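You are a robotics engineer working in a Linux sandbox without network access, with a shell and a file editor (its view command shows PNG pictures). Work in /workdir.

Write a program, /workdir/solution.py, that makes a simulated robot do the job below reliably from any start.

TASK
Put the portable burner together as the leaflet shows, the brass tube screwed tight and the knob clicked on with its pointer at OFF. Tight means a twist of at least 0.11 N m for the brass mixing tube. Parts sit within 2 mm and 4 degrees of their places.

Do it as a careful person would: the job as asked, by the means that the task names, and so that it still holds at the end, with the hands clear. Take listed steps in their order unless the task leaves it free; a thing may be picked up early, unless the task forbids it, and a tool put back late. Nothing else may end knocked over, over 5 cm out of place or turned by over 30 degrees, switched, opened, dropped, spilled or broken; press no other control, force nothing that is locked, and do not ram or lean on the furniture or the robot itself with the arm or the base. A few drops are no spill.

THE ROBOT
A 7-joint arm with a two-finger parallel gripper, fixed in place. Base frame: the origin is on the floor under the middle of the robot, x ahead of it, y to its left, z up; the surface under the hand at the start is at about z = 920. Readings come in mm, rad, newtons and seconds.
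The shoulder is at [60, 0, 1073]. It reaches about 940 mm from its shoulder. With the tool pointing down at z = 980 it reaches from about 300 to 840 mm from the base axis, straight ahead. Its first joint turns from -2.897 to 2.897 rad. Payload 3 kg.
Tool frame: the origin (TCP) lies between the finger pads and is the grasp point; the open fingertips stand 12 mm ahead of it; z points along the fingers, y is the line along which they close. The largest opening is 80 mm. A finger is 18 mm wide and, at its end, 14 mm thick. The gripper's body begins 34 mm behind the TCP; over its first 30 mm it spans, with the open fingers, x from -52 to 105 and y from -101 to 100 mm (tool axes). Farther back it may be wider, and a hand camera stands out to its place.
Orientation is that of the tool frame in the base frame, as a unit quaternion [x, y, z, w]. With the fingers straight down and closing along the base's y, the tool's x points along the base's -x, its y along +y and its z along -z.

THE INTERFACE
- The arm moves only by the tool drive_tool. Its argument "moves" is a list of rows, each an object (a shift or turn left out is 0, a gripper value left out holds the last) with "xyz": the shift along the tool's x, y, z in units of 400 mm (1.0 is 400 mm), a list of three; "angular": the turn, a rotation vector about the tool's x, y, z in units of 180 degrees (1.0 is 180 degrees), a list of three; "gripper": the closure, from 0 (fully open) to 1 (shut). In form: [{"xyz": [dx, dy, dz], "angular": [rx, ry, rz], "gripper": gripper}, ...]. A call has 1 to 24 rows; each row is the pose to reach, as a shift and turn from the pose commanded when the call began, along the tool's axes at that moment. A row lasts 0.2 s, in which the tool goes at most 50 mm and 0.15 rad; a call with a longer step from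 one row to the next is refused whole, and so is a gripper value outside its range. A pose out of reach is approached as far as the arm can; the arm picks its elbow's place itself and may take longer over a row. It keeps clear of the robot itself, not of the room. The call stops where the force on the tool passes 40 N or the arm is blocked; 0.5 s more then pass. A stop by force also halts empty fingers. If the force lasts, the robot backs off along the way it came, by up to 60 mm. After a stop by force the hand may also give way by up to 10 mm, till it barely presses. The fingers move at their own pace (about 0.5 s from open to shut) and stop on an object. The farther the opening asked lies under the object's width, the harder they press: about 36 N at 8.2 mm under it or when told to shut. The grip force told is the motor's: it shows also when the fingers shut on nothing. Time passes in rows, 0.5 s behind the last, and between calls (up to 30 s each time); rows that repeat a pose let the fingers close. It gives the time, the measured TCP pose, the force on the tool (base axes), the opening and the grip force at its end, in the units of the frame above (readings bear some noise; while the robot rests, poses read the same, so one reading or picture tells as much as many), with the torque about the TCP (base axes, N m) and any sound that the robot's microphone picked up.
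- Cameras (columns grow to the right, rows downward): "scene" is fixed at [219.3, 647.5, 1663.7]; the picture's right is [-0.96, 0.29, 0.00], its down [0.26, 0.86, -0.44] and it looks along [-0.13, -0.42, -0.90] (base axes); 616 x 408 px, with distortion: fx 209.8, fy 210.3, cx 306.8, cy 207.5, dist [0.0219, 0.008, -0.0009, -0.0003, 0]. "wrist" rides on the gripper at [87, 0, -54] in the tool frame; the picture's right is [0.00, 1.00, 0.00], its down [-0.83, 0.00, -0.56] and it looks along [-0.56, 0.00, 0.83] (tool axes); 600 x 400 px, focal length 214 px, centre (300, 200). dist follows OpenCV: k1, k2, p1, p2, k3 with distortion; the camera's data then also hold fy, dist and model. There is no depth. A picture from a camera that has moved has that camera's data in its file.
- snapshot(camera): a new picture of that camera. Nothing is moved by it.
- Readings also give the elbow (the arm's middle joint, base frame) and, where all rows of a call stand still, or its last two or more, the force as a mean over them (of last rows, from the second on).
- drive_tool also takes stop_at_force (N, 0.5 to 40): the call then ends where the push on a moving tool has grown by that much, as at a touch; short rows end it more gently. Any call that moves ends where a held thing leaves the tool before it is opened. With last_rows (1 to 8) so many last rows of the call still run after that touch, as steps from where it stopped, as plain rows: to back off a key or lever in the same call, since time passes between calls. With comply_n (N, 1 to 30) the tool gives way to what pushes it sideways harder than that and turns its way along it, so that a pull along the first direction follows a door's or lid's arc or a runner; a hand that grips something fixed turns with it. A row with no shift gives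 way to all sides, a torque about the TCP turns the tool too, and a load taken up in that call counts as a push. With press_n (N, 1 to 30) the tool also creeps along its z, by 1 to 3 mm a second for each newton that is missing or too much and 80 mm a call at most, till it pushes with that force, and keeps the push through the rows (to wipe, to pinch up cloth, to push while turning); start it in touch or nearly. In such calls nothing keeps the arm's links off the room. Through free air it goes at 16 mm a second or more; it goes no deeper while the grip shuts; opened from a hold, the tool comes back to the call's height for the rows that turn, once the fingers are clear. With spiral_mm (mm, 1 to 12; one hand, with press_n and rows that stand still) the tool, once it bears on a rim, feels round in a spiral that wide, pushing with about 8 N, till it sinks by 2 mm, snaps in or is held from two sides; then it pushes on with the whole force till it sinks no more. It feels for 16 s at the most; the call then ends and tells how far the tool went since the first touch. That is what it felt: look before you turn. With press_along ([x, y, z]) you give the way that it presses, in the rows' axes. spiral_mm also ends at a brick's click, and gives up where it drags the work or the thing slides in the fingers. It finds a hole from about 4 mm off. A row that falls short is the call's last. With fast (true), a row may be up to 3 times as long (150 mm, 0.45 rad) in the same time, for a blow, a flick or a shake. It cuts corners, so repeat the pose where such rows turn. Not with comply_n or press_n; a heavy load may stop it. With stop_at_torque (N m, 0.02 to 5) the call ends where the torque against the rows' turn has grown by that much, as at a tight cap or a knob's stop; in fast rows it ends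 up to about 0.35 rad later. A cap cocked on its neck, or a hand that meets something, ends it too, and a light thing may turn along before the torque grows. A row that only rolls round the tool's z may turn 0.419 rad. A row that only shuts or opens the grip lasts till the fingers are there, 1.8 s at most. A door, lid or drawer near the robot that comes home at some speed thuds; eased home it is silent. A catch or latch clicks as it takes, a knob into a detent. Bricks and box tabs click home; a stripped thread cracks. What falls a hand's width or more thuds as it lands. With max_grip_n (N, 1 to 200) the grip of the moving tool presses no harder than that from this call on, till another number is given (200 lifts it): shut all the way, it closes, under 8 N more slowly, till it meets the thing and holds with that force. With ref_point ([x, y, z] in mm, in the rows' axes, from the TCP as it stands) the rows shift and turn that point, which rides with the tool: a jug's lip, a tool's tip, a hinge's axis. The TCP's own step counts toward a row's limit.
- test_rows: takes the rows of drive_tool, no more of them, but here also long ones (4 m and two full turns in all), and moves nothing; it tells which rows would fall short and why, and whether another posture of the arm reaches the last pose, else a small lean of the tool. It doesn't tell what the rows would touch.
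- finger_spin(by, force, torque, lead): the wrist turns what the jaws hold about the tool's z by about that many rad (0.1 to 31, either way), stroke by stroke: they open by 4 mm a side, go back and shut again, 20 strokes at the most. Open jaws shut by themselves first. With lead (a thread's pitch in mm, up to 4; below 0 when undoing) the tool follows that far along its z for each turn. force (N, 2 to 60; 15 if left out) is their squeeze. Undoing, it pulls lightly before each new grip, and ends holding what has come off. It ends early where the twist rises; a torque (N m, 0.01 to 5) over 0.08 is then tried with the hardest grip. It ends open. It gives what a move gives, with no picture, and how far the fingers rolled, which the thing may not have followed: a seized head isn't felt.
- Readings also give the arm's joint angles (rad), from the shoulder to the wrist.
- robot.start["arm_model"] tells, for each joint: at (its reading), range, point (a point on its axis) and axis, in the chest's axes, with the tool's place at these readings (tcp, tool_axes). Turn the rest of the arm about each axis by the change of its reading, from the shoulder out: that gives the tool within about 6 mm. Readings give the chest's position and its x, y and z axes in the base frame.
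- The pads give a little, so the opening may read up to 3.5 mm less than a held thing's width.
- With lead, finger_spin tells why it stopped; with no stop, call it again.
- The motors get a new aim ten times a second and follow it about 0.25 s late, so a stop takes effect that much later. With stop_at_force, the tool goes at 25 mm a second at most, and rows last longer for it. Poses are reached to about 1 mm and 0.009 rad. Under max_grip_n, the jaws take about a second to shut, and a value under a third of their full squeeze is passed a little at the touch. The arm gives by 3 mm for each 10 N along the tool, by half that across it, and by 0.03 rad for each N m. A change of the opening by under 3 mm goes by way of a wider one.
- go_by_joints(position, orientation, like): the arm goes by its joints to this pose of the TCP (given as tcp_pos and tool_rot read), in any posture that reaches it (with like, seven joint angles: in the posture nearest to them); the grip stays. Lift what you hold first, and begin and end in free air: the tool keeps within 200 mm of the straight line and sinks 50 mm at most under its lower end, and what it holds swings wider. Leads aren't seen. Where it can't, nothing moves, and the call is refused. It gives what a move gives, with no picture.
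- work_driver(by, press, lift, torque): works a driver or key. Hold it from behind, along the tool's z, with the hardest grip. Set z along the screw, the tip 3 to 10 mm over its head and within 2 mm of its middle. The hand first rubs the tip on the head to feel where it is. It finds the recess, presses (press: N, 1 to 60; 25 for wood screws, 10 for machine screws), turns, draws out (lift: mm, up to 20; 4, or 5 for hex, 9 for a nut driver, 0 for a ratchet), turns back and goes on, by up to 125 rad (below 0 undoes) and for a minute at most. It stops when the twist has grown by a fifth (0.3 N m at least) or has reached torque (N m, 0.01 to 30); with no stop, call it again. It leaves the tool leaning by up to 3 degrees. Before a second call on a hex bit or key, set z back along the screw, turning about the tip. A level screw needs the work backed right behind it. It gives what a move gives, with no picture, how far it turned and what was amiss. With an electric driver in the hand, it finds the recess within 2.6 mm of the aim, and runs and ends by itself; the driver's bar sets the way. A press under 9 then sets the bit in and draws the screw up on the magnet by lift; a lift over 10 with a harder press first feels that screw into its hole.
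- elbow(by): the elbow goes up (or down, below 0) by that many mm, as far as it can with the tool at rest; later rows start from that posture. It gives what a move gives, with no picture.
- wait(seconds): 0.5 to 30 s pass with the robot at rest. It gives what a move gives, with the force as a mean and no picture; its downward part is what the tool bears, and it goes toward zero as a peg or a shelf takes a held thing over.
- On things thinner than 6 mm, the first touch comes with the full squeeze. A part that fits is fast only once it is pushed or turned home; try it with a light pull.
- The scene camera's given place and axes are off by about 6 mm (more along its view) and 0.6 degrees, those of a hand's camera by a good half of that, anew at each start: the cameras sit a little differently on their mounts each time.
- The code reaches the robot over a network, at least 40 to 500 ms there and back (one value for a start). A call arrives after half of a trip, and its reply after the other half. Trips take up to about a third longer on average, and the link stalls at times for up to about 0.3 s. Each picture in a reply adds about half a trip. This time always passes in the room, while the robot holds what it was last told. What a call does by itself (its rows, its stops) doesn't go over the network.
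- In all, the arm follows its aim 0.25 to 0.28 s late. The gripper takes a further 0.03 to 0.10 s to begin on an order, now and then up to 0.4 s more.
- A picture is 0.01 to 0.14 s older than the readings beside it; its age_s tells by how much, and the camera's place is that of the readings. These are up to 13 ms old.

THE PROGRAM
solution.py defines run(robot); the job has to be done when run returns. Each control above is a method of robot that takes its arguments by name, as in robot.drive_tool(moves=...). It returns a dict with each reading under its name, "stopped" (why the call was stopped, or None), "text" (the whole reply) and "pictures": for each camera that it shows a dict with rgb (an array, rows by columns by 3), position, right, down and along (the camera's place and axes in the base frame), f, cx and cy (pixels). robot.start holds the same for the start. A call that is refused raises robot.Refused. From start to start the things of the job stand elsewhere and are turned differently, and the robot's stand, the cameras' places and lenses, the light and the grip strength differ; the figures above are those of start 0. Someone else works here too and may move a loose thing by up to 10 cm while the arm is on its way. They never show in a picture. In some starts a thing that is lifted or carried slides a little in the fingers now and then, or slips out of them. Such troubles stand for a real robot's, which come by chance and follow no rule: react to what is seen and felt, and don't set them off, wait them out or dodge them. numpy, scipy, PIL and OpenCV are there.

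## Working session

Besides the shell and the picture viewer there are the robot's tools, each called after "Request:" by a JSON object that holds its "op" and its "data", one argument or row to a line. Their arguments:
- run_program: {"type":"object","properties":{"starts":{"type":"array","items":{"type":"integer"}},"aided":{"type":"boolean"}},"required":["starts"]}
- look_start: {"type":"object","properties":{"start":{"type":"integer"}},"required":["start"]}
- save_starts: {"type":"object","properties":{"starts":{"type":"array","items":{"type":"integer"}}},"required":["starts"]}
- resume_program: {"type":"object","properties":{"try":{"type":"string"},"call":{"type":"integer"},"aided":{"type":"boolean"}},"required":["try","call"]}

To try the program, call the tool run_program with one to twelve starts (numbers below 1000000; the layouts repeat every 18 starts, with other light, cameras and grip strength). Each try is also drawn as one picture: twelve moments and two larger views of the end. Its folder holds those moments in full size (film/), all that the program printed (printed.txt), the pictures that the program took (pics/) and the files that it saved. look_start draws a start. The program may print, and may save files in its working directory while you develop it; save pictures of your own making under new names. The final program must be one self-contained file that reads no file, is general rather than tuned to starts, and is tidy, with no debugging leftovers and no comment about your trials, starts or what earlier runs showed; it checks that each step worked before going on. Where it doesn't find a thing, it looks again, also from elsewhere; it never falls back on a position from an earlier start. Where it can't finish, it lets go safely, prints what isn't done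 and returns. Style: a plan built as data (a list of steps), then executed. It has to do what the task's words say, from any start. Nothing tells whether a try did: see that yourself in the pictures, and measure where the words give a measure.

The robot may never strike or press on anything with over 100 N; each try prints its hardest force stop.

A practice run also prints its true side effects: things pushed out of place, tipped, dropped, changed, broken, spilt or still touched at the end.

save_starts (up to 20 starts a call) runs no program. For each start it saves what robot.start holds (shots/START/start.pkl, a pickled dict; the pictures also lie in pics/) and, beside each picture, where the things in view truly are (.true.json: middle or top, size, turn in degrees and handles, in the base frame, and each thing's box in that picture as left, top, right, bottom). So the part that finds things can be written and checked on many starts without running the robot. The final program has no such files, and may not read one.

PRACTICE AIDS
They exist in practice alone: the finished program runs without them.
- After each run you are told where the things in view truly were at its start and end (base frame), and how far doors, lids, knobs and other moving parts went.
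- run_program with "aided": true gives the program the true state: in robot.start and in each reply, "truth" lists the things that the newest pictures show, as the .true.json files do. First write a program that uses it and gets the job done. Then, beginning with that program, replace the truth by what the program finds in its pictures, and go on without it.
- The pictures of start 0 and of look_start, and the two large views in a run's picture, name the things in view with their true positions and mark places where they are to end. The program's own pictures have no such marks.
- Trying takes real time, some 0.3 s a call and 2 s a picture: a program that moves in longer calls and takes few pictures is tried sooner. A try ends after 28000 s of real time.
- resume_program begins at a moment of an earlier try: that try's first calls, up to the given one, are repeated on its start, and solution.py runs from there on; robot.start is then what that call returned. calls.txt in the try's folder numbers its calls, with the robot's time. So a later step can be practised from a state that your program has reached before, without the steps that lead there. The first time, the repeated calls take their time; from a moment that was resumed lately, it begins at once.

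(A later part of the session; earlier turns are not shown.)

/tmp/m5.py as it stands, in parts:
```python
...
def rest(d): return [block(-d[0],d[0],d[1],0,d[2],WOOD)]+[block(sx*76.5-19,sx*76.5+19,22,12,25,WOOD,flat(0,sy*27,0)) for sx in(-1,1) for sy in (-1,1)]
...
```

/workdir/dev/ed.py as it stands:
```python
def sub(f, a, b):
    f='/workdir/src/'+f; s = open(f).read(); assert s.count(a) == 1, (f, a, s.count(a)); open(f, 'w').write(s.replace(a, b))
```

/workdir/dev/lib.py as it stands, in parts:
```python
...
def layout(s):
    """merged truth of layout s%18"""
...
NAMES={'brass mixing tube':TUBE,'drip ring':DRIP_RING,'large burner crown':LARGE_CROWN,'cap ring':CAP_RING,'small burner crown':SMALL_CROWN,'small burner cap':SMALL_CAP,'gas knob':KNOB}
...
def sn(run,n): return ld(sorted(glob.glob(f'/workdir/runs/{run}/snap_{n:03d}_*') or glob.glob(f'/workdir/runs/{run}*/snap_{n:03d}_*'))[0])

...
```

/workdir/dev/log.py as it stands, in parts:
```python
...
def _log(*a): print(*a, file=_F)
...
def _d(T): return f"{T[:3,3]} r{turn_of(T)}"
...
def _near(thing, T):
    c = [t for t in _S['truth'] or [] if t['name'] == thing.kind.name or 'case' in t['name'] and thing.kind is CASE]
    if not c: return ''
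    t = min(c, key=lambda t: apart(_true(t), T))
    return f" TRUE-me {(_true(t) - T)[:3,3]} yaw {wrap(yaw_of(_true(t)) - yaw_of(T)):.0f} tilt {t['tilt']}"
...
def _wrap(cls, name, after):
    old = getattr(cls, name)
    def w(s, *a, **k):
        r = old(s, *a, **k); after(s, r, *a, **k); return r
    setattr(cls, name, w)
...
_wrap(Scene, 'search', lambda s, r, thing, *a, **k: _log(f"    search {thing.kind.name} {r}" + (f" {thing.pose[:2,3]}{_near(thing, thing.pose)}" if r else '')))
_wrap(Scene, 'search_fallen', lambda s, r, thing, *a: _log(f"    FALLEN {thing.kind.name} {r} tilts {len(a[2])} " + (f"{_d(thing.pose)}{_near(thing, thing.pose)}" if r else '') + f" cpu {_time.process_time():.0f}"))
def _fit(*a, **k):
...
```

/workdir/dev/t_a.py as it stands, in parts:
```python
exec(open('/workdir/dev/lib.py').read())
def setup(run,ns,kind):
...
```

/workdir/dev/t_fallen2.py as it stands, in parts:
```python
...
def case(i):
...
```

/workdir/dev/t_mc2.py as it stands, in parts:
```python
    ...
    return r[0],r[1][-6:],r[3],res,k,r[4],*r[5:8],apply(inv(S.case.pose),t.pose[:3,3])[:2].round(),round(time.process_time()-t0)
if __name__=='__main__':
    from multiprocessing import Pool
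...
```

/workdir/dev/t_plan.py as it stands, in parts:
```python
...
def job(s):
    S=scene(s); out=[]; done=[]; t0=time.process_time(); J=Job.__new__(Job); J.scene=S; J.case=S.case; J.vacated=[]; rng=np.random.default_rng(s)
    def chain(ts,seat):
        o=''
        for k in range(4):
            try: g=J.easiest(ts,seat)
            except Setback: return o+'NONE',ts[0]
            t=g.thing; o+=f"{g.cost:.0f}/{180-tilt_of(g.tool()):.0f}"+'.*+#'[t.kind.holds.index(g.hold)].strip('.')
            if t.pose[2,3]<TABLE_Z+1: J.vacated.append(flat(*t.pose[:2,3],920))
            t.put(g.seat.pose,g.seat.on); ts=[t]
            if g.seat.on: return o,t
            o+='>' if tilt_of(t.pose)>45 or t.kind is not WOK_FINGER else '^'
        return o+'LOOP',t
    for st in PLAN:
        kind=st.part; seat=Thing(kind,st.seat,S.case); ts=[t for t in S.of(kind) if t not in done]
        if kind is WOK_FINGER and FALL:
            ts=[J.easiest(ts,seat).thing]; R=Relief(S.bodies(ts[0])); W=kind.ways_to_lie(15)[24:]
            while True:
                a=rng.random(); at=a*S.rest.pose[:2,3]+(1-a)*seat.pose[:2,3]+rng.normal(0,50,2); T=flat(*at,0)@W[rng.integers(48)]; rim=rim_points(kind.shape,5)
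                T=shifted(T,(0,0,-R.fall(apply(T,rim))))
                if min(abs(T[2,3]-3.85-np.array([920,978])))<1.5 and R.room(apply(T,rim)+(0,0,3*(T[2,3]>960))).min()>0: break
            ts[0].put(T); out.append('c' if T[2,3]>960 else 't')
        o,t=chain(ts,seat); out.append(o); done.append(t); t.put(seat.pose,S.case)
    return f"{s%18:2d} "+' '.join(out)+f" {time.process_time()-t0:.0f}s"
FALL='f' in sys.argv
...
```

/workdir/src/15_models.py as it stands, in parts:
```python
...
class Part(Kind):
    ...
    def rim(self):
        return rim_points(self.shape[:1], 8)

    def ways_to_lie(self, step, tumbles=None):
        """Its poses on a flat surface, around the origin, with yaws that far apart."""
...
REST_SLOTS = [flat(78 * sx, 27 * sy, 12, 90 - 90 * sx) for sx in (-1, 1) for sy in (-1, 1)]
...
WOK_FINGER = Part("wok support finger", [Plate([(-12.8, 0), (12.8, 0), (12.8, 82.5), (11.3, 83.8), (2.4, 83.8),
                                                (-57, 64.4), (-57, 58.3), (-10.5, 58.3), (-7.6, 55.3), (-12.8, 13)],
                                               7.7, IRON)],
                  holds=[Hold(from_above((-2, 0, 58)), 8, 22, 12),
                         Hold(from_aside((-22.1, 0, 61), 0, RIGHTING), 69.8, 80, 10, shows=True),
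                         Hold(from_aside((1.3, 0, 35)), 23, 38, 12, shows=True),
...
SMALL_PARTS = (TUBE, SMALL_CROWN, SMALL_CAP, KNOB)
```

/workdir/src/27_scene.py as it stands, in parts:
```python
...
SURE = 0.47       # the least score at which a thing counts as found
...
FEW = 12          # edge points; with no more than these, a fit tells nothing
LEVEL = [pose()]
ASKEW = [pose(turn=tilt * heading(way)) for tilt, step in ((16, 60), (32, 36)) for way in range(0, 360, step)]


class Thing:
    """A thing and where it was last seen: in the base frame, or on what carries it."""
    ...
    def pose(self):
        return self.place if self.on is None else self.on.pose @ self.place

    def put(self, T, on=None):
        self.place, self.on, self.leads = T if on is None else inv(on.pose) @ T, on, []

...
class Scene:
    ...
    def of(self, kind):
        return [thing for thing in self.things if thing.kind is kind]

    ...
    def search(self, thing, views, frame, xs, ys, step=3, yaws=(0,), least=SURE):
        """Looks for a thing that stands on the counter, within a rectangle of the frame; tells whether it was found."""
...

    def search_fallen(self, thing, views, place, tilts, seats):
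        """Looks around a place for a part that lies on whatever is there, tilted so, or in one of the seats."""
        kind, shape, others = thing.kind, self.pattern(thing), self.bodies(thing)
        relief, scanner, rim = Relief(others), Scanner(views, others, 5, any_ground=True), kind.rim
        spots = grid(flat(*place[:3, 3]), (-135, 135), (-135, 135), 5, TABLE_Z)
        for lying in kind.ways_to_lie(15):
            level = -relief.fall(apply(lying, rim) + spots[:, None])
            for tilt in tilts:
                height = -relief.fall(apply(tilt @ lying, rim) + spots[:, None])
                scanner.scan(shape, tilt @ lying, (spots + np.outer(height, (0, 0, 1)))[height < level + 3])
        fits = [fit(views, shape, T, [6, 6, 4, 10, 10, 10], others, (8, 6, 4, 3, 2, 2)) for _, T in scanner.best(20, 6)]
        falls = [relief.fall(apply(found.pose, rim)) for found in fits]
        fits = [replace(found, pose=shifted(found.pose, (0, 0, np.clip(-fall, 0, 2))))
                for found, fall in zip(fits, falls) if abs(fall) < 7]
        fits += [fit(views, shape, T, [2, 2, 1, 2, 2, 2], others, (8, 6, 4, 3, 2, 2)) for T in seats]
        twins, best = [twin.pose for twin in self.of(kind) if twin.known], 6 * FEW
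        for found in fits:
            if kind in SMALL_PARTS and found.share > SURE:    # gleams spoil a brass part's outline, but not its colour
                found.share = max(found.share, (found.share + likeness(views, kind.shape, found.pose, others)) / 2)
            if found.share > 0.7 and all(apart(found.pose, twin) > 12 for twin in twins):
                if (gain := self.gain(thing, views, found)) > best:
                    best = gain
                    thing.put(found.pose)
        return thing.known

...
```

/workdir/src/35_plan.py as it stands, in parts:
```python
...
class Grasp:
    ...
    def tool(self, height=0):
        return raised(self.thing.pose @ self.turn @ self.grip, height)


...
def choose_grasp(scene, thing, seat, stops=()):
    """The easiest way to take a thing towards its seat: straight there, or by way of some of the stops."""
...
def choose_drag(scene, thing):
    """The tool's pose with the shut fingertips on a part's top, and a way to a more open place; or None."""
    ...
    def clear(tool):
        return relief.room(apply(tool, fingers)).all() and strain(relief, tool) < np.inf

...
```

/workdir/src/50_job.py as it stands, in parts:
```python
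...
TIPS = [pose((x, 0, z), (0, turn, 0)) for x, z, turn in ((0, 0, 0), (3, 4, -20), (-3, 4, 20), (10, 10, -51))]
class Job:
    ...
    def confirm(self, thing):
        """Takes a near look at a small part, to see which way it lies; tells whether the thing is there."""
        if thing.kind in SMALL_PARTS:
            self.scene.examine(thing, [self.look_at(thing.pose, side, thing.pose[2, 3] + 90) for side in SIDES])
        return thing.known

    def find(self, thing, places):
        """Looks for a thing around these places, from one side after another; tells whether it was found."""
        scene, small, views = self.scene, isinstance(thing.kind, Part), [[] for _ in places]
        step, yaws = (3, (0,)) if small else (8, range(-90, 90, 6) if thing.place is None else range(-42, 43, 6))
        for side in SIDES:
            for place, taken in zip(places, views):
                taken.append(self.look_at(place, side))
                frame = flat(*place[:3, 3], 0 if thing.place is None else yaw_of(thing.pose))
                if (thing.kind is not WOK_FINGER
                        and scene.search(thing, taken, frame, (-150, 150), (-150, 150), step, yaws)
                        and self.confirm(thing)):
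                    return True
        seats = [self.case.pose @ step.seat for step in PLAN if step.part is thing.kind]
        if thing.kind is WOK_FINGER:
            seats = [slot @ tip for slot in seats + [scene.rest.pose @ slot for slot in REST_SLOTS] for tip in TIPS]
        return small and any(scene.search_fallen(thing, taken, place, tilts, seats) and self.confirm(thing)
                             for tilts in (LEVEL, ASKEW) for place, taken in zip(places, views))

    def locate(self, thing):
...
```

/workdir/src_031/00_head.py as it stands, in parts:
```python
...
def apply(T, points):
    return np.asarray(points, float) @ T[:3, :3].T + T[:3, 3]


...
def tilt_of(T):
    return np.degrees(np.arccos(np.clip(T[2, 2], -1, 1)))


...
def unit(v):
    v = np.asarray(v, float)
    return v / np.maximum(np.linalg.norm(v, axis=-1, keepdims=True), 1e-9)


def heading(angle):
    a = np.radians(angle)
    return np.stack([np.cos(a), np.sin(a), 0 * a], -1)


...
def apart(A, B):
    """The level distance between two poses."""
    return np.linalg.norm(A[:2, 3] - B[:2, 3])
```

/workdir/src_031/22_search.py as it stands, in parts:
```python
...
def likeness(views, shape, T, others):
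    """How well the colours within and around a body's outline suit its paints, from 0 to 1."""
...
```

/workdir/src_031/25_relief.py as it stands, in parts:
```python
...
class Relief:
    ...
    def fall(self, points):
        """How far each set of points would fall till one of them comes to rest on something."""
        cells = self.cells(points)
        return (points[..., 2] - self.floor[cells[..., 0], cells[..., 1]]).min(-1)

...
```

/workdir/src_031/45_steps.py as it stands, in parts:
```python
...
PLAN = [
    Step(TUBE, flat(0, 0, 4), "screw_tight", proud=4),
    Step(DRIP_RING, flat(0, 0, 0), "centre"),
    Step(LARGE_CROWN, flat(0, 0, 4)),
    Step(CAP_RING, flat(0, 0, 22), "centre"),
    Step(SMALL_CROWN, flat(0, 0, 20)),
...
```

View /workdir/v/a.png

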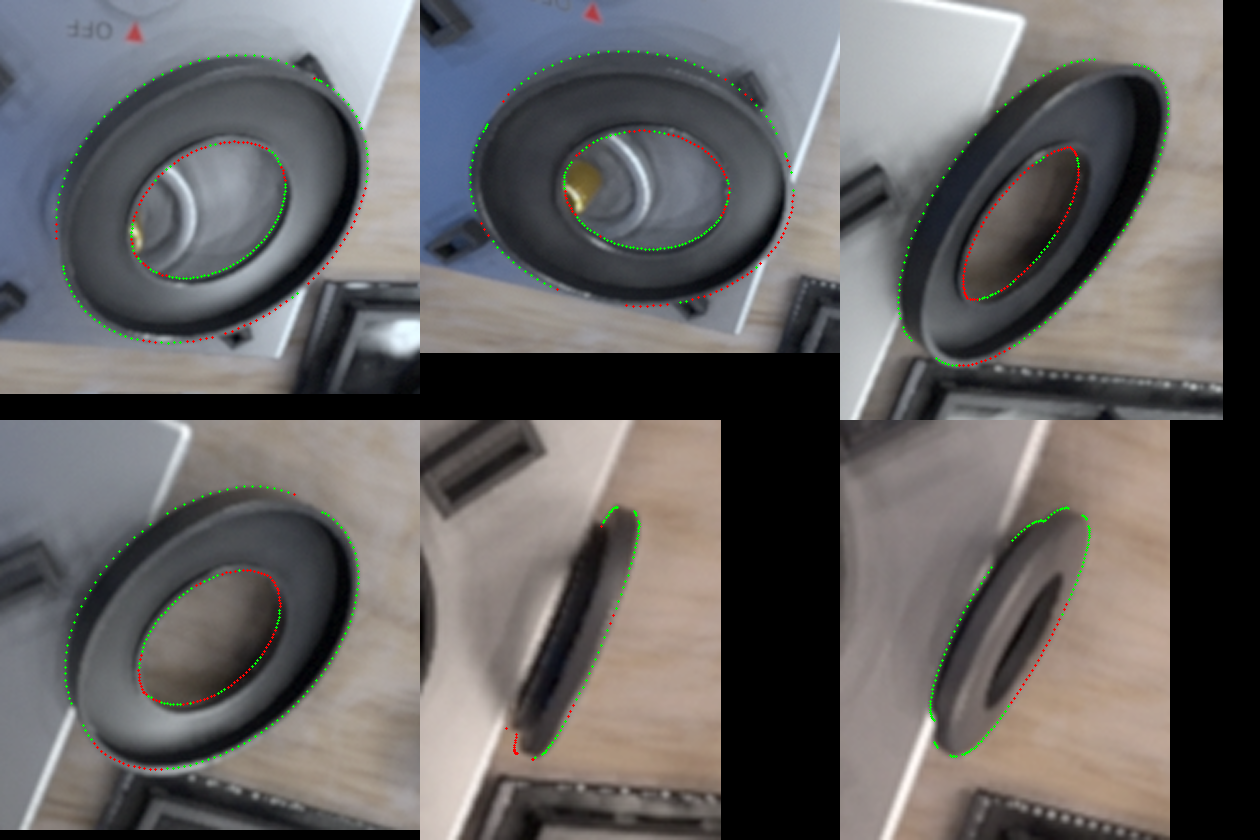

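```bash
cd /workdir; export OMP_NUM_THREADS=1 OPENBLAS_NUM_THREADS=1; python3 - <<'E'
exec(open('/workdir/dev/ed.py').read())
sub('27_scene.py','''LEVEL = [pose()]
ASKEW = [pose(turn=tilt * heading(way)) for tilt, step in ((16, 60), (32, 36)) for way in range(0, 360, step)]
''','''TILTS = [(tilt, way) for tilt, step in ((0, 360), (16, 60), (32, 36), (48, 24), (64, 20), (80, 18))
         for way in range(0, 360, step)]
''')
sub('27_scene.py','''    def search_fallen(self, thing, views, place, tilts, seats):
        """Looks around a place for a part that lies on whatever is there, tilted so, or in one of the seats."""
''','''    def search_fallen(self, thing, views, place, seats, thorough):
        """Looks around a place for a part that lies on whatever is there or in one of the seats; if thorough, aslant."""
''')
sub('27_scene.py','''        for lying in kind.ways_to_lie(15):
            level = -relief.fall(apply(lying, rim) + spots[:, None])
            for tilt in tilts:
''','''        ways = kind.ways_to_lie(15)
        steepest = 0 if not thorough else 32 if len(ways) > 2 else 80
        for lying in ways:
            level = -relief.fall(apply(lying, rim) + spots[:, None])
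            for tilt in (pose(turn=angle * heading(way)) for angle, way in TILTS if angle <= steepest):
''')
sub('27_scene.py','''            if found.share > 0.7 and all(''','''            if found.share > (0.55 if thorough else 0.7) and all(''')
sub('50_job.py','''scene.search_fallen(thing, taken, place, tilts, seats) and self.confirm(thing)
                             for tilts in (LEVEL, ASKEW) for place''','''scene.search_fallen(thing, taken, place, seats, thorough) and self.confirm(thing)
                             for thorough in (False, True) for place''')
E
sed -i 's/tilts {len(a\[2\])}/tilts {a[3]}/' dev/log.py
cat > dev/t_fall.py <<'E'
# replays the thorough search_fallen on logged cases, and compares with the truth
exec(open('/workdir/dev/lib.py').read())
import re,os
def cases(pat):
    for f in sorted(glob.glob(f'/workdir/runs/{pat}/log.txt')):
        run=f.split('/')[-2]; L=open(f).read().split('\n'); looks=[]; done=False
        for i,l in enumerate(L):
            m=re.match(r'\s*(\d+) look look_at<find',l)
            if m:
                if done: looks=[]; done=False
                looks.append(int(m[1]))
            elif re.match(r'\s*(\d+) look',l) : looks=[] if not l.endswith('confirm') else looks
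            m=re.match(r'\s*FALLEN (.*) (True|False) tilts',l)
            if m and not done and looks and len(looks)%3==0:
                done=True; n=len(looks)//3
                for k in range(n): yield run,m[1],looks[k::n]
G=[]; g0=Scene.gain
def gain(s,t,v,f):
    r=g0(s,t,v,f); G.append((r,f)); return r
Scene.gain=gain
def job(c):
    run,name,looks=c; kind=NAMES.get(name,WOK_FINGER); D=[sn(run,j) for j in looks]; V=[d['view'] for d in D]
    S=D[-1]['scene']; thing=next((t for t in S.of(kind) if t.place is None),None)
    if thing is None or D[0]['truth'] is None: return
    tr=[t for d in D for t in d['truth'] or [] if t['name']==name]
    mid=np.mean([v.tool[:3,3] for v in V],0); hub=apply(S.case.pose,(0,-110,0)); place=pose(mid+40*unit((mid-hub)*(1,1,0)))
    seats=[S.case.pose@s.seat for s in PLAN if s.part is kind]; G.clear(); t0=time.process_time()
    ok=S.search_fallen(thing,V,place,seats,True)
    def dist(T):
        r=apply(T,kind.rim); m=apply(T,(kind.rim.min(0)+kind.rim.max(0))/2); return min([np.linalg.norm(m-t['centre']) for t in tr],default=999)
    f=lambda x:f"[d{dist(x[1].pose):.0f} s{x[1].share:.2f}/{x[1].count} g{x[0]:.0f} t{tilt_of(x[1].pose):.0f}]"
    good=sorted([x for x in G if dist(x[1].pose)<9],key=lambda x:-x[0])[:1]; bad=sorted([x for x in G if dist(x[1].pose)>=9 and x[0]>30],key=lambda x:-x[0])[:1]
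    near=min([np.abs(np.subtract(t['centre'],place[:3,3])[:2]).max() for t in tr],default=999)
    if good or bad or near<135: print(run,name[-9:],looks[0],ok,f'near {near:.0f} tilt {tr[-1]["tilt"] if tr else None}','GOOD',*map(f,good),'BAD',*map(f,bad),f'{time.process_time()-t0:.0f}s',flush=True)
if __name__=='__main__':
    C=[c for c in cases(sys.argv[1]) if re.search(sys.argv[2],c[1])]; print(len(C),flush=True)
    from multiprocessing import Pool
    with Pool(2) as p: p.map(job,C,1)
E
time timeout 560 python3 dev/t_fall.py '03[2-6]*' 'ring|large'
```

```text
70
032_start101 ner crown 72 True near 127 tilt 7 GOOD [d1 s0.74/898 g521 t6] BAD 12s
032_start101 ner crown 70 True near 16 tilt 7 GOOD [d1 s0.86/1125 g883 t7] BAD 12s
036_start21 drip ring 83 True near 33 tilt 16 GOOD [d1 s0.67/686 g528 t16] BAD 10s
036_start21 drip ring 85 True near 103 tilt 16 GOOD [d0 s0.64/623 g366 t16] BAD 11s
036_start21 drip ring 96 True near 37 tilt 16 GOOD [d0 s0.69/688 g558 t16] BAD 12s
036_start21 cap ring 392 True near 108 tilt 27 GOOD [d0 s0.84/491 g534 t27] BAD 9s
036_start21 cap ring 412 True near 2 tilt 21 GOOD [d1 s0.84/652 g438 t20] BAD 10s
036_start21 cap ring 414 True near 126 tilt 21 GOOD BAD [d214 s0.75/227 g115 t59] 10s
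036_start21 cap ring 416 False near 251 tilt 21 GOOD BAD [d334 s0.64/193 g55 t65] 9s
036_start21 cap ring 513 True near 3 tilt 15 GOOD [d0 s0.86/675 g502 t15] BAD 10s
036_start24 drip ring 122 True near 18 tilt 26 GOOD [d1 s0.58/705 g111 t26] BAD 10s
036_start24 drip ring 142 True near 66 tilt 26 GOOD [d1 s0.66/709 g229 t28] BAD 10s
036_start24 cap ring 261 True near 67 tilt 0 GOOD [d1 s0.87/597 g445 t1] BAD [d153 s0.64/212 g58 t74] 11s
036_start24 cap ring 259 True near 106 tilt 0 GOOD [d1 s0.89/514 g406 t1] BAD 13s
036_start24 cap ring 263 False near 237 tilt 0 GOOD BAD [d135 s0.61/228 g52 t62] 9s
036_start24 cap ring 265 False near 328 tilt 0 GOOD BAD [d200 s0.61/185 g41 t60] 9s
036_start27 drip ring 53 True near 85 tilt 16 GOOD [d1 s0.81/636 g546 t16] BAD 13s
036_start27 drip ring 55 True near 24 tilt 16 GOOD [d0 s0.80/699 g633 t16] BAD 13s
036_start27 drip ring 57 True near 133 tilt 16 GOOD [d4 s0.60/569 g250 t16] BAD 12s
036_start27 ner crown 129 True near 12 tilt 0 GOOD [d1 s0.92/1177 g1006 t0] BAD 16s
036_start27 ner crown 131 True near 176 tilt 0 GOOD [d1 s0.84/726 g565 t1] BAD 13s
036_start27 ner crown 133 True near 338 tilt 0 GOOD [d1 s0.95/65 g75 t0] BAD 11s
036_start30 drip ring 122 True near 10 tilt 29 GOOD [d0 s0.69/703 g269 t30] BAD 11s
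036_start30 drip ring 142 True near 59 tilt 29 GOOD [d1 s0.78/699 g385 t30] BAD 11s
036_start31 ner crown 190 True near 96 tilt 10 GOOD [d1 s0.96/895 g780 t10] BAD 15s
036_start31 ner crown 192 True near 68 tilt 10 GOOD [d1 s0.95/1096 g972 t9] BAD 14s
036_start32 cap ring 274 True near 8 tilt 0 GOOD [d1 s0.83/378 g701 t1] BAD [d25 s0.63/355 g215 t1] 13s
036_start32 cap ring 276 True near 155 tilt 0 GOOD BAD [d23 s0.61/256 g332 t2] 12s
036_start32 cap ring 281 False near 484 tilt 0 GOOD BAD [d608 s0.67/143 g49 t80] 10s
036_start32 cap ring 278 False near 319 tilt 0 GOOD BAD [d236 s0.67/178 g60 t73] 10s
036_start33 ner crown 226 True near 130 tilt 0 GOOD [d1 s0.68/815 g459 t1] BAD 15s
036_start33 ner crown 224 True near 6 tilt 0 GOOD [d2 s0.82/1178 g804 t2] BAD 16s
036_start33 ner crown 228 True near 253 tilt 0 GOOD [d1 s0.85/124 g132 t0] BAD 11s
036_start33 cap ring 295 True near 92 tilt 66 GOOD [d1 s0.90/288 g240 t66] BAD 17s
036_start33 cap ring 297 True near 25 tilt 66 GOOD [d1 s0.85/439 g311 t66] BAD [d108 s0.58/238 g38 t58] 14s
036_start33 cap ring 299 True near 134 tilt 66 GOOD [d1 s0.85/481 g337 t66] BAD [d138 s0.71/195 g81 t67] 11s
036_start33 cap ring 301 False near 228 tilt 66 GOOD BAD [d263 s0.68/186 g66 t66] 9s
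036_start33 cap ring 321 True near 106 tilt 66 GOOD [d0 s0.88/300 g243 t66] BAD 15s
036_start33 cap ring 331 True near 109 tilt 66 GOOD [d1 s0.91/611 g501 t66] BAD [d177 s0.67/202 g68 t61] 10s
036_start33 cap ring 333 False near 235 tilt 66 GOOD BAD [d250 s0.69/182 g70 t66] 8s
036_start33 cap ring 335 False near 261 tilt 66 GOOD BAD [d294 s0.67/178 g60 t64] 8s
real	6m59.376s
user	13m20.285s
sys	0m15.846s
```

```bash
cd /workdir; export OMP_NUM_THREADS=1 OPENBLAS_NUM_THREADS=1; python3 - <<'E'
exec(open('/workdir/dev/ed.py').read())
s=open('/workdir/src/27_scene.py').read()
a=s.index('        twins, best = [twin.pose'); b=s.index('    def gain(')
s=s[:a]+'''        twins, sightings = [twin.pose for twin in self.of(kind) if twin.known], []
        for found in fits:
            if kind in SMALL_PARTS and found.share > SURE:    # gleams spoil a brass part's outline, but not its colour
                found.share = max(found.share, (found.share + likeness(views, kind.shape, found.pose, others)) / 2)
            if found.share > (0.55 if thorough else 0.7) and all(apart(found.pose, twin) > 12 for twin in twins):
                slant = 0 if kind.tumbles else tilt_of(found.pose)    # a ring on edge is easily mistaken
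                sightings.append((self.gain(thing, views, found) - slant, found.pose))
        return [(evidence, T) for evidence, T in sightings if evidence > 6 * FEW]

'''+s[b:]
s=s.replace('''"""Looks around a place for a part that lies on whatever is there or in one of the seats; if thorough, aslant."""''','''"""Evidence and poses for a part that lies on anything near a place or in a seat; if thorough, also aslant."""''')
open('/workdir/src/27_scene.py','w').write(s)
sub('50_job.py','''        seats = [self.case.pose @ step.seat for step in PLAN if step.part is thing.kind]
        if thing.kind is WOK_FINGER:
            seats = [slot @ tip for slot in seats + [scene.rest.pose @ slot for slot in REST_SLOTS] for tip in TIPS]
        return small and any(scene.search_fallen(thing, taken, place, seats, thorough) and self.confirm(thing)
                             for thorough in (False, True) for place, taken in zip(places, views))
''','''        return small and self.find_fallen(thing, places, views)

    def find_fallen(self, thing, places, views):
        """Goes through the views of each place for a part that doesn't stand on the counter."""
        scene = self.scene
        seats = [self.case.pose @ step.seat for step in PLAN if step.part is thing.kind]
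        if thing.kind is WOK_FINGER:
            seats = [slot @ tip for slot in seats + [scene.rest.pose @ slot for slot in REST_SLOTS] for tip in TIPS]
        for thorough in (False, True):
            sightings = [sighting for place, taken in zip(places, views)
                         for sighting in scene.search_fallen(thing, taken, place, seats, thorough)]
            for _ in range(2):
                if sightings:
                    best = max(sightings, key=lambda sighting: sighting[0])[1]
                    thing.put(best)
                    if self.confirm(thing):
                        return True
                    sightings = [(evidence, T) for evidence, T in sightings if apart(T, best) > 30]
        return False
''')
E
python3 - <<'E'
s=open('/workdir/dev/log.py').read()
a=s.index("_wrap(Scene, 'search_fallen'"); b=s.index('\n',a)
s=s[:a]+'''_wrap(Scene, 'search_fallen', lambda s, r, thing, *a: _log(f"    FALLEN {thing.kind.name} {bool(r)} tilts {a[3]} " + ''.join(f"{e:.0f} {_d(T)}{_near(thing, T)}" for e, T in sorted(r, key=lambda x: -x[0])[:1]) + f" cpu {_time.process_time():.0f}"))'''+s[b:]
open('/workdir/dev/log.py','w').write(s)
E
sed -i 's/ok=S.search_fallen(thing,V,place,seats,True)/ok=bool(S.search_fallen(thing,V,place,seats,True))/' dev/t_fall.py
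cat > /tmp/t.py <<'E'
exec(open('/workdir/dev/lib.py').read())
for run,ns,name in (('036_start21',(83,87,91),'drip ring'),('036_start24',(122,126,130),'drip ring'),('036_start33',(297,303,310),'cap ring')):
    D=[sn(run,n) for n in ns]; V=[d['view'] for d in D]; S=D[-1]['scene']; kind=NAMES[name]; thing=S.of(kind)[0]
    tr=[t for d in D for t in d['truth'] if t['name']==name][-1]
    r=S.search_fallen(thing,V,pose(tr['centre']),[],True); thing.put(max(r,key=lambda x:x[0])[1])
    seat=Thing(kind,next(s.seat for s in PLAN if s.part is kind),S.case); g=choose_grasp(S,thing,seat)
    home=layout(int(run[-2:]))[name]; g2=choose_grasp(S,thing,seat,[Thing(kind,home)])
    print(run,'cost',g.cost,g2.cost,'lean',180-tilt_of(g2.tool()),'seat lean',180-tilt_of(g2.seat.pose@g2.grip),'drag',choose_drag(S,thing) is not None)
E
python3 /tmp/t.py
```

```text
036_start21 cost 15.435598457523175 15.435598457523175 lean 7.3664543549963355 seat lean 10.000000000000085 drag True
036_start24 cost 16.450384613655693 16.450384613655693 lean 11.681382952833957 seat lean 15.000000000000028 drag False
036_start33 cost 21.253898664829023 21.253898664829023 lean 36.63054632296479 seat lean 30.00000000000003 drag True
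```

```bash
cd /workdir; export OMP_NUM_THREADS=1 OPENBLAS_NUM_THREADS=1; (timeout 1500 python3 dev/t_fall.py '03[0-6]*' 'tube|small|knob' > /tmp/fall_small.txt 2>&1 &) ; for s in 27 29 30 31 32 33 34 35; do echo "#### $s"; grep -E "DROP|DRAG|SETBACK|FALLEN.*True|grasp cost.*stop|SKIP" runs/036_start$s/log.txt | grep -v slipped | cut -c1-150 | sed 's/ r\[.*TRUE-me//'; done | head -90
```

```text
#### 27
DROP drip ring [ 530.2   75.2 1065. ]
    FALLEN drip ring True tilts 1 [580.1  73.1 994.3] [  0.9   1.9 -22.3] yaw -108 tilt 16 cpu 51
DROP large burner crown [ 577.8   28.2 1065. ]
    FALLEN large burner crown True tilts 1 [603.2   0.3 982. ] [ 0.8 -0.3 -0. ] yaw -134 tilt 0 cpu 85
DROP cap ring [ 524.1  382.8 1048.2]
DROP cap ring [ 593.7  335.3 1042.1]
#### 29
DROP brass mixing tube [ 384.5 -175.3 1027.6]
    FALLEN brass mixing tube True tilts 1 [ 394.5 -183.3  931.4] [ 11.5  -8.7 -14.4] yaw 179 tilt 90 cpu 41
    grasp cost 93.0 lean 0 wrist 85 width 28 stop cpu 60
    grasp cost 74.8 lean 50 wrist 103 width 21.4 stop cpu 81
DROP drip ring [ 359.7  268.4 1065. ]
DROP large burner crown [ 452.6  405.  1054. ]
DROP cap ring [ 470.7  542.9 1026.6]
DROP cap ring [ 479.2  464.2 1042.3]
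#### 30
DROP brass mixing tube [ 467.6  374.9 1045.6]
    FALLEN brass mixing tube True tilts 1 [490.1 346.7 989. ] [  7.9 -11.7 -11. ] yaw 178 tilt 90 cpu 52
    grasp cost 79.2 lean 45 wrist 87 width 21.4 stop cpu 73
DROP drip ring [ 270.5  403.8 1064.6]
    FALLEN drip ring True tilts 16 [295.  454.2 957.6] [ -3.    2.8 -43.6] yaw -62 tilt 29 cpu 287
DROP large burner crown [149.8 610.7 976.8]
SETBACK ('stopped in row 2: the held thing left the tool',)
DROP cap ring [  -8.7  690.  1040. ]
DROP cap ring [ -8.6 692.4 972.7]
#### 31
DROP brass mixing tube [ 576.9  -39.8 1045. ]
    FALLEN brass mixing tube True tilts 1 [628.1 -22.4 990.8] [-13.1  -5.6 -16.8] yaw -10 tilt 90 cpu 35
    grasp cost 95.0 lean 0 wrist 114 width 28 stop cpu 56
    grasp cost 75.4 lean 45 wrist -76 width 21.4 stop cpu 77
DROP drip ring [ 412.   264.2 1029.3]
DROP large burner crown [ 619.9   -1.9 1065. ]
    FALLEN large burner crown True tilts 1 [584.5  96.2 980.6] [  0.5   1.8 -10.6] yaw -175 tilt 10 cpu 128
DROP cap ring [439.9 614.3 972.3]
DROP cap ring [ 486.2  416.2 1046.5]
#### 32
DROP brass mixing tube [ 406.2  -98.3 1043.7]
    FALLEN brass mixing tube True tilts 1 [ 391.  -147.1  932.4] [  3.   12.1 -16.4] yaw -179 tilt 90 cpu 141
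    FALLEN brass mixing tube True tilts 16 [ 391.2 -146.9  932.3] [  2.8  11.9 -16.3] yaw -180 tilt 90 cpu 242
    grasp cost 88.7 lean 52 wrist -70 width 21.4 stop cpu 263
DROP drip ring [ 446.1  211.7 1065.1]
DROP large burner crown [ 422.8  429.2 1065. ]
DROP cap ring [ 395.8  572.9 1039.4]
DROP cap ring [ 442.9   27.3 1058.5]
    FALLEN cap ring True tilts 1 [ 468.6   22.4 1006.3] [ 0.4 -0.4 -0.3] yaw -44 tilt 0 cpu 350
#### 33
DROP brass mixing tube [ 453.4  240.  1040. ]
    FALLEN brass mixing tube True tilts 16 [490.5 301.8 934.8] [ 12.5   7.2 -18.8] yaw -6 tilt 90 cpu 98
    grasp cost 95.3 lean 10 wrist 99 width 28 stop cpu 141
    grasp cost 74.7 lean 50 wrist 62 width 21.4 stop cpu 167
DROP drip ring [ 144.2  516.6 1053.1]
DROP large burner crown [ 377.1  421.6 1065. ]
    FALLEN large burner crown True tilts 1 [414.7 424.5 980.8] [ 0.3 -1.5  1.2] yaw -83 tilt 0 cpu 223
DROP cap ring [-17.5 742.6 999.8]
DROP cap ring [ 312.2  485.9 1055.9]
SKIP cap ring the cap ring is not to be seen
#### 34
DROP brass mixing tube [ 457.3 -138.9 1045.4]
    FALLEN brass mixing tube True tilts 1 [ 445.9 -167.1 1006.3] [  0.1   0.1 -28.3] yaw 146 tilt 0 cpu 35
DROP drip ring [369.6 200.1 969.6]
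DROP large burner crown [453.5 346.5 977.2]
SETBACK ('stopped in row 6: the held thing left the tool',)
DROP cap ring [ 367.3  512.2 1026.5]
DROP cap ring [ 438.6  535.9 1040. ]
#### 35
DROP brass mixing tube [ 391.5 -288.6 1040. ]
    FALLEN brass mixing tube True tilts 1 [ 443.9 -317.5  932.7] [ 11.1  -6.5 -12.7] yaw 3 tilt 90 cpu 42
    grasp cost 111.2 lean 10 wrist 13 width 21.4 stop cpu 63
    grasp cost 88.3 lean 40 wrist -76 width 21.4 stop cpu 84
DROP drip ring [ 399.6  134.7 1065.3]
DROP large burner crown [431.2 322.2 999. ]
DROP cap ring [ 494.9  104.9 1051.4]
DROP cap ring [ 428.5  161.2 1026.5]
```

```bash
cd /workdir; cat src/*.py > solution.py; awk 'length>120{print FILENAME": "FNR}' solution.py; python3 - <<'E'
import ast,builtins,re
src=open('/workdir/solution.py').read(); t=ast.parse(src); g={}; exec(compile(src,'s','exec'),g)
names={n.id for n in ast.walk(t) if isinstance(n,ast.Name) and isinstance(n.ctx,ast.Load)}
stores={n.id for n in ast.walk(t) if isinstance(n,ast.Name) and isinstance(n.ctx,ast.Store)}|{a.arg for a in ast.walk(t) if isinstance(a,ast.arg)}|{n.name for n in ast.walk(t) if isinstance(n,(ast.FunctionDef,ast.ClassDef,ast.ExceptHandler)) and n.name}
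print('undefined',names-stores-set(g)-set(dir(builtins)))
print('unused',[k for k in g if not k.startswith('__') and len(re.findall(r'\b'+k+r'\b',src))<2])
print('unused methods',[n.name for n in ast.walk(t) if isinstance(n,ast.FunctionDef) and len(re.findall(r'\b'+n.name+r'\b',src))<2])
print(len(src.split('\n')))
E
cat /tmp/fall_small.txt; cp -r src src_037; cp solution.py dev/solution_037.py
```

```text
undefined set()
unused ['run']
unused methods ['run']
1802
97
```

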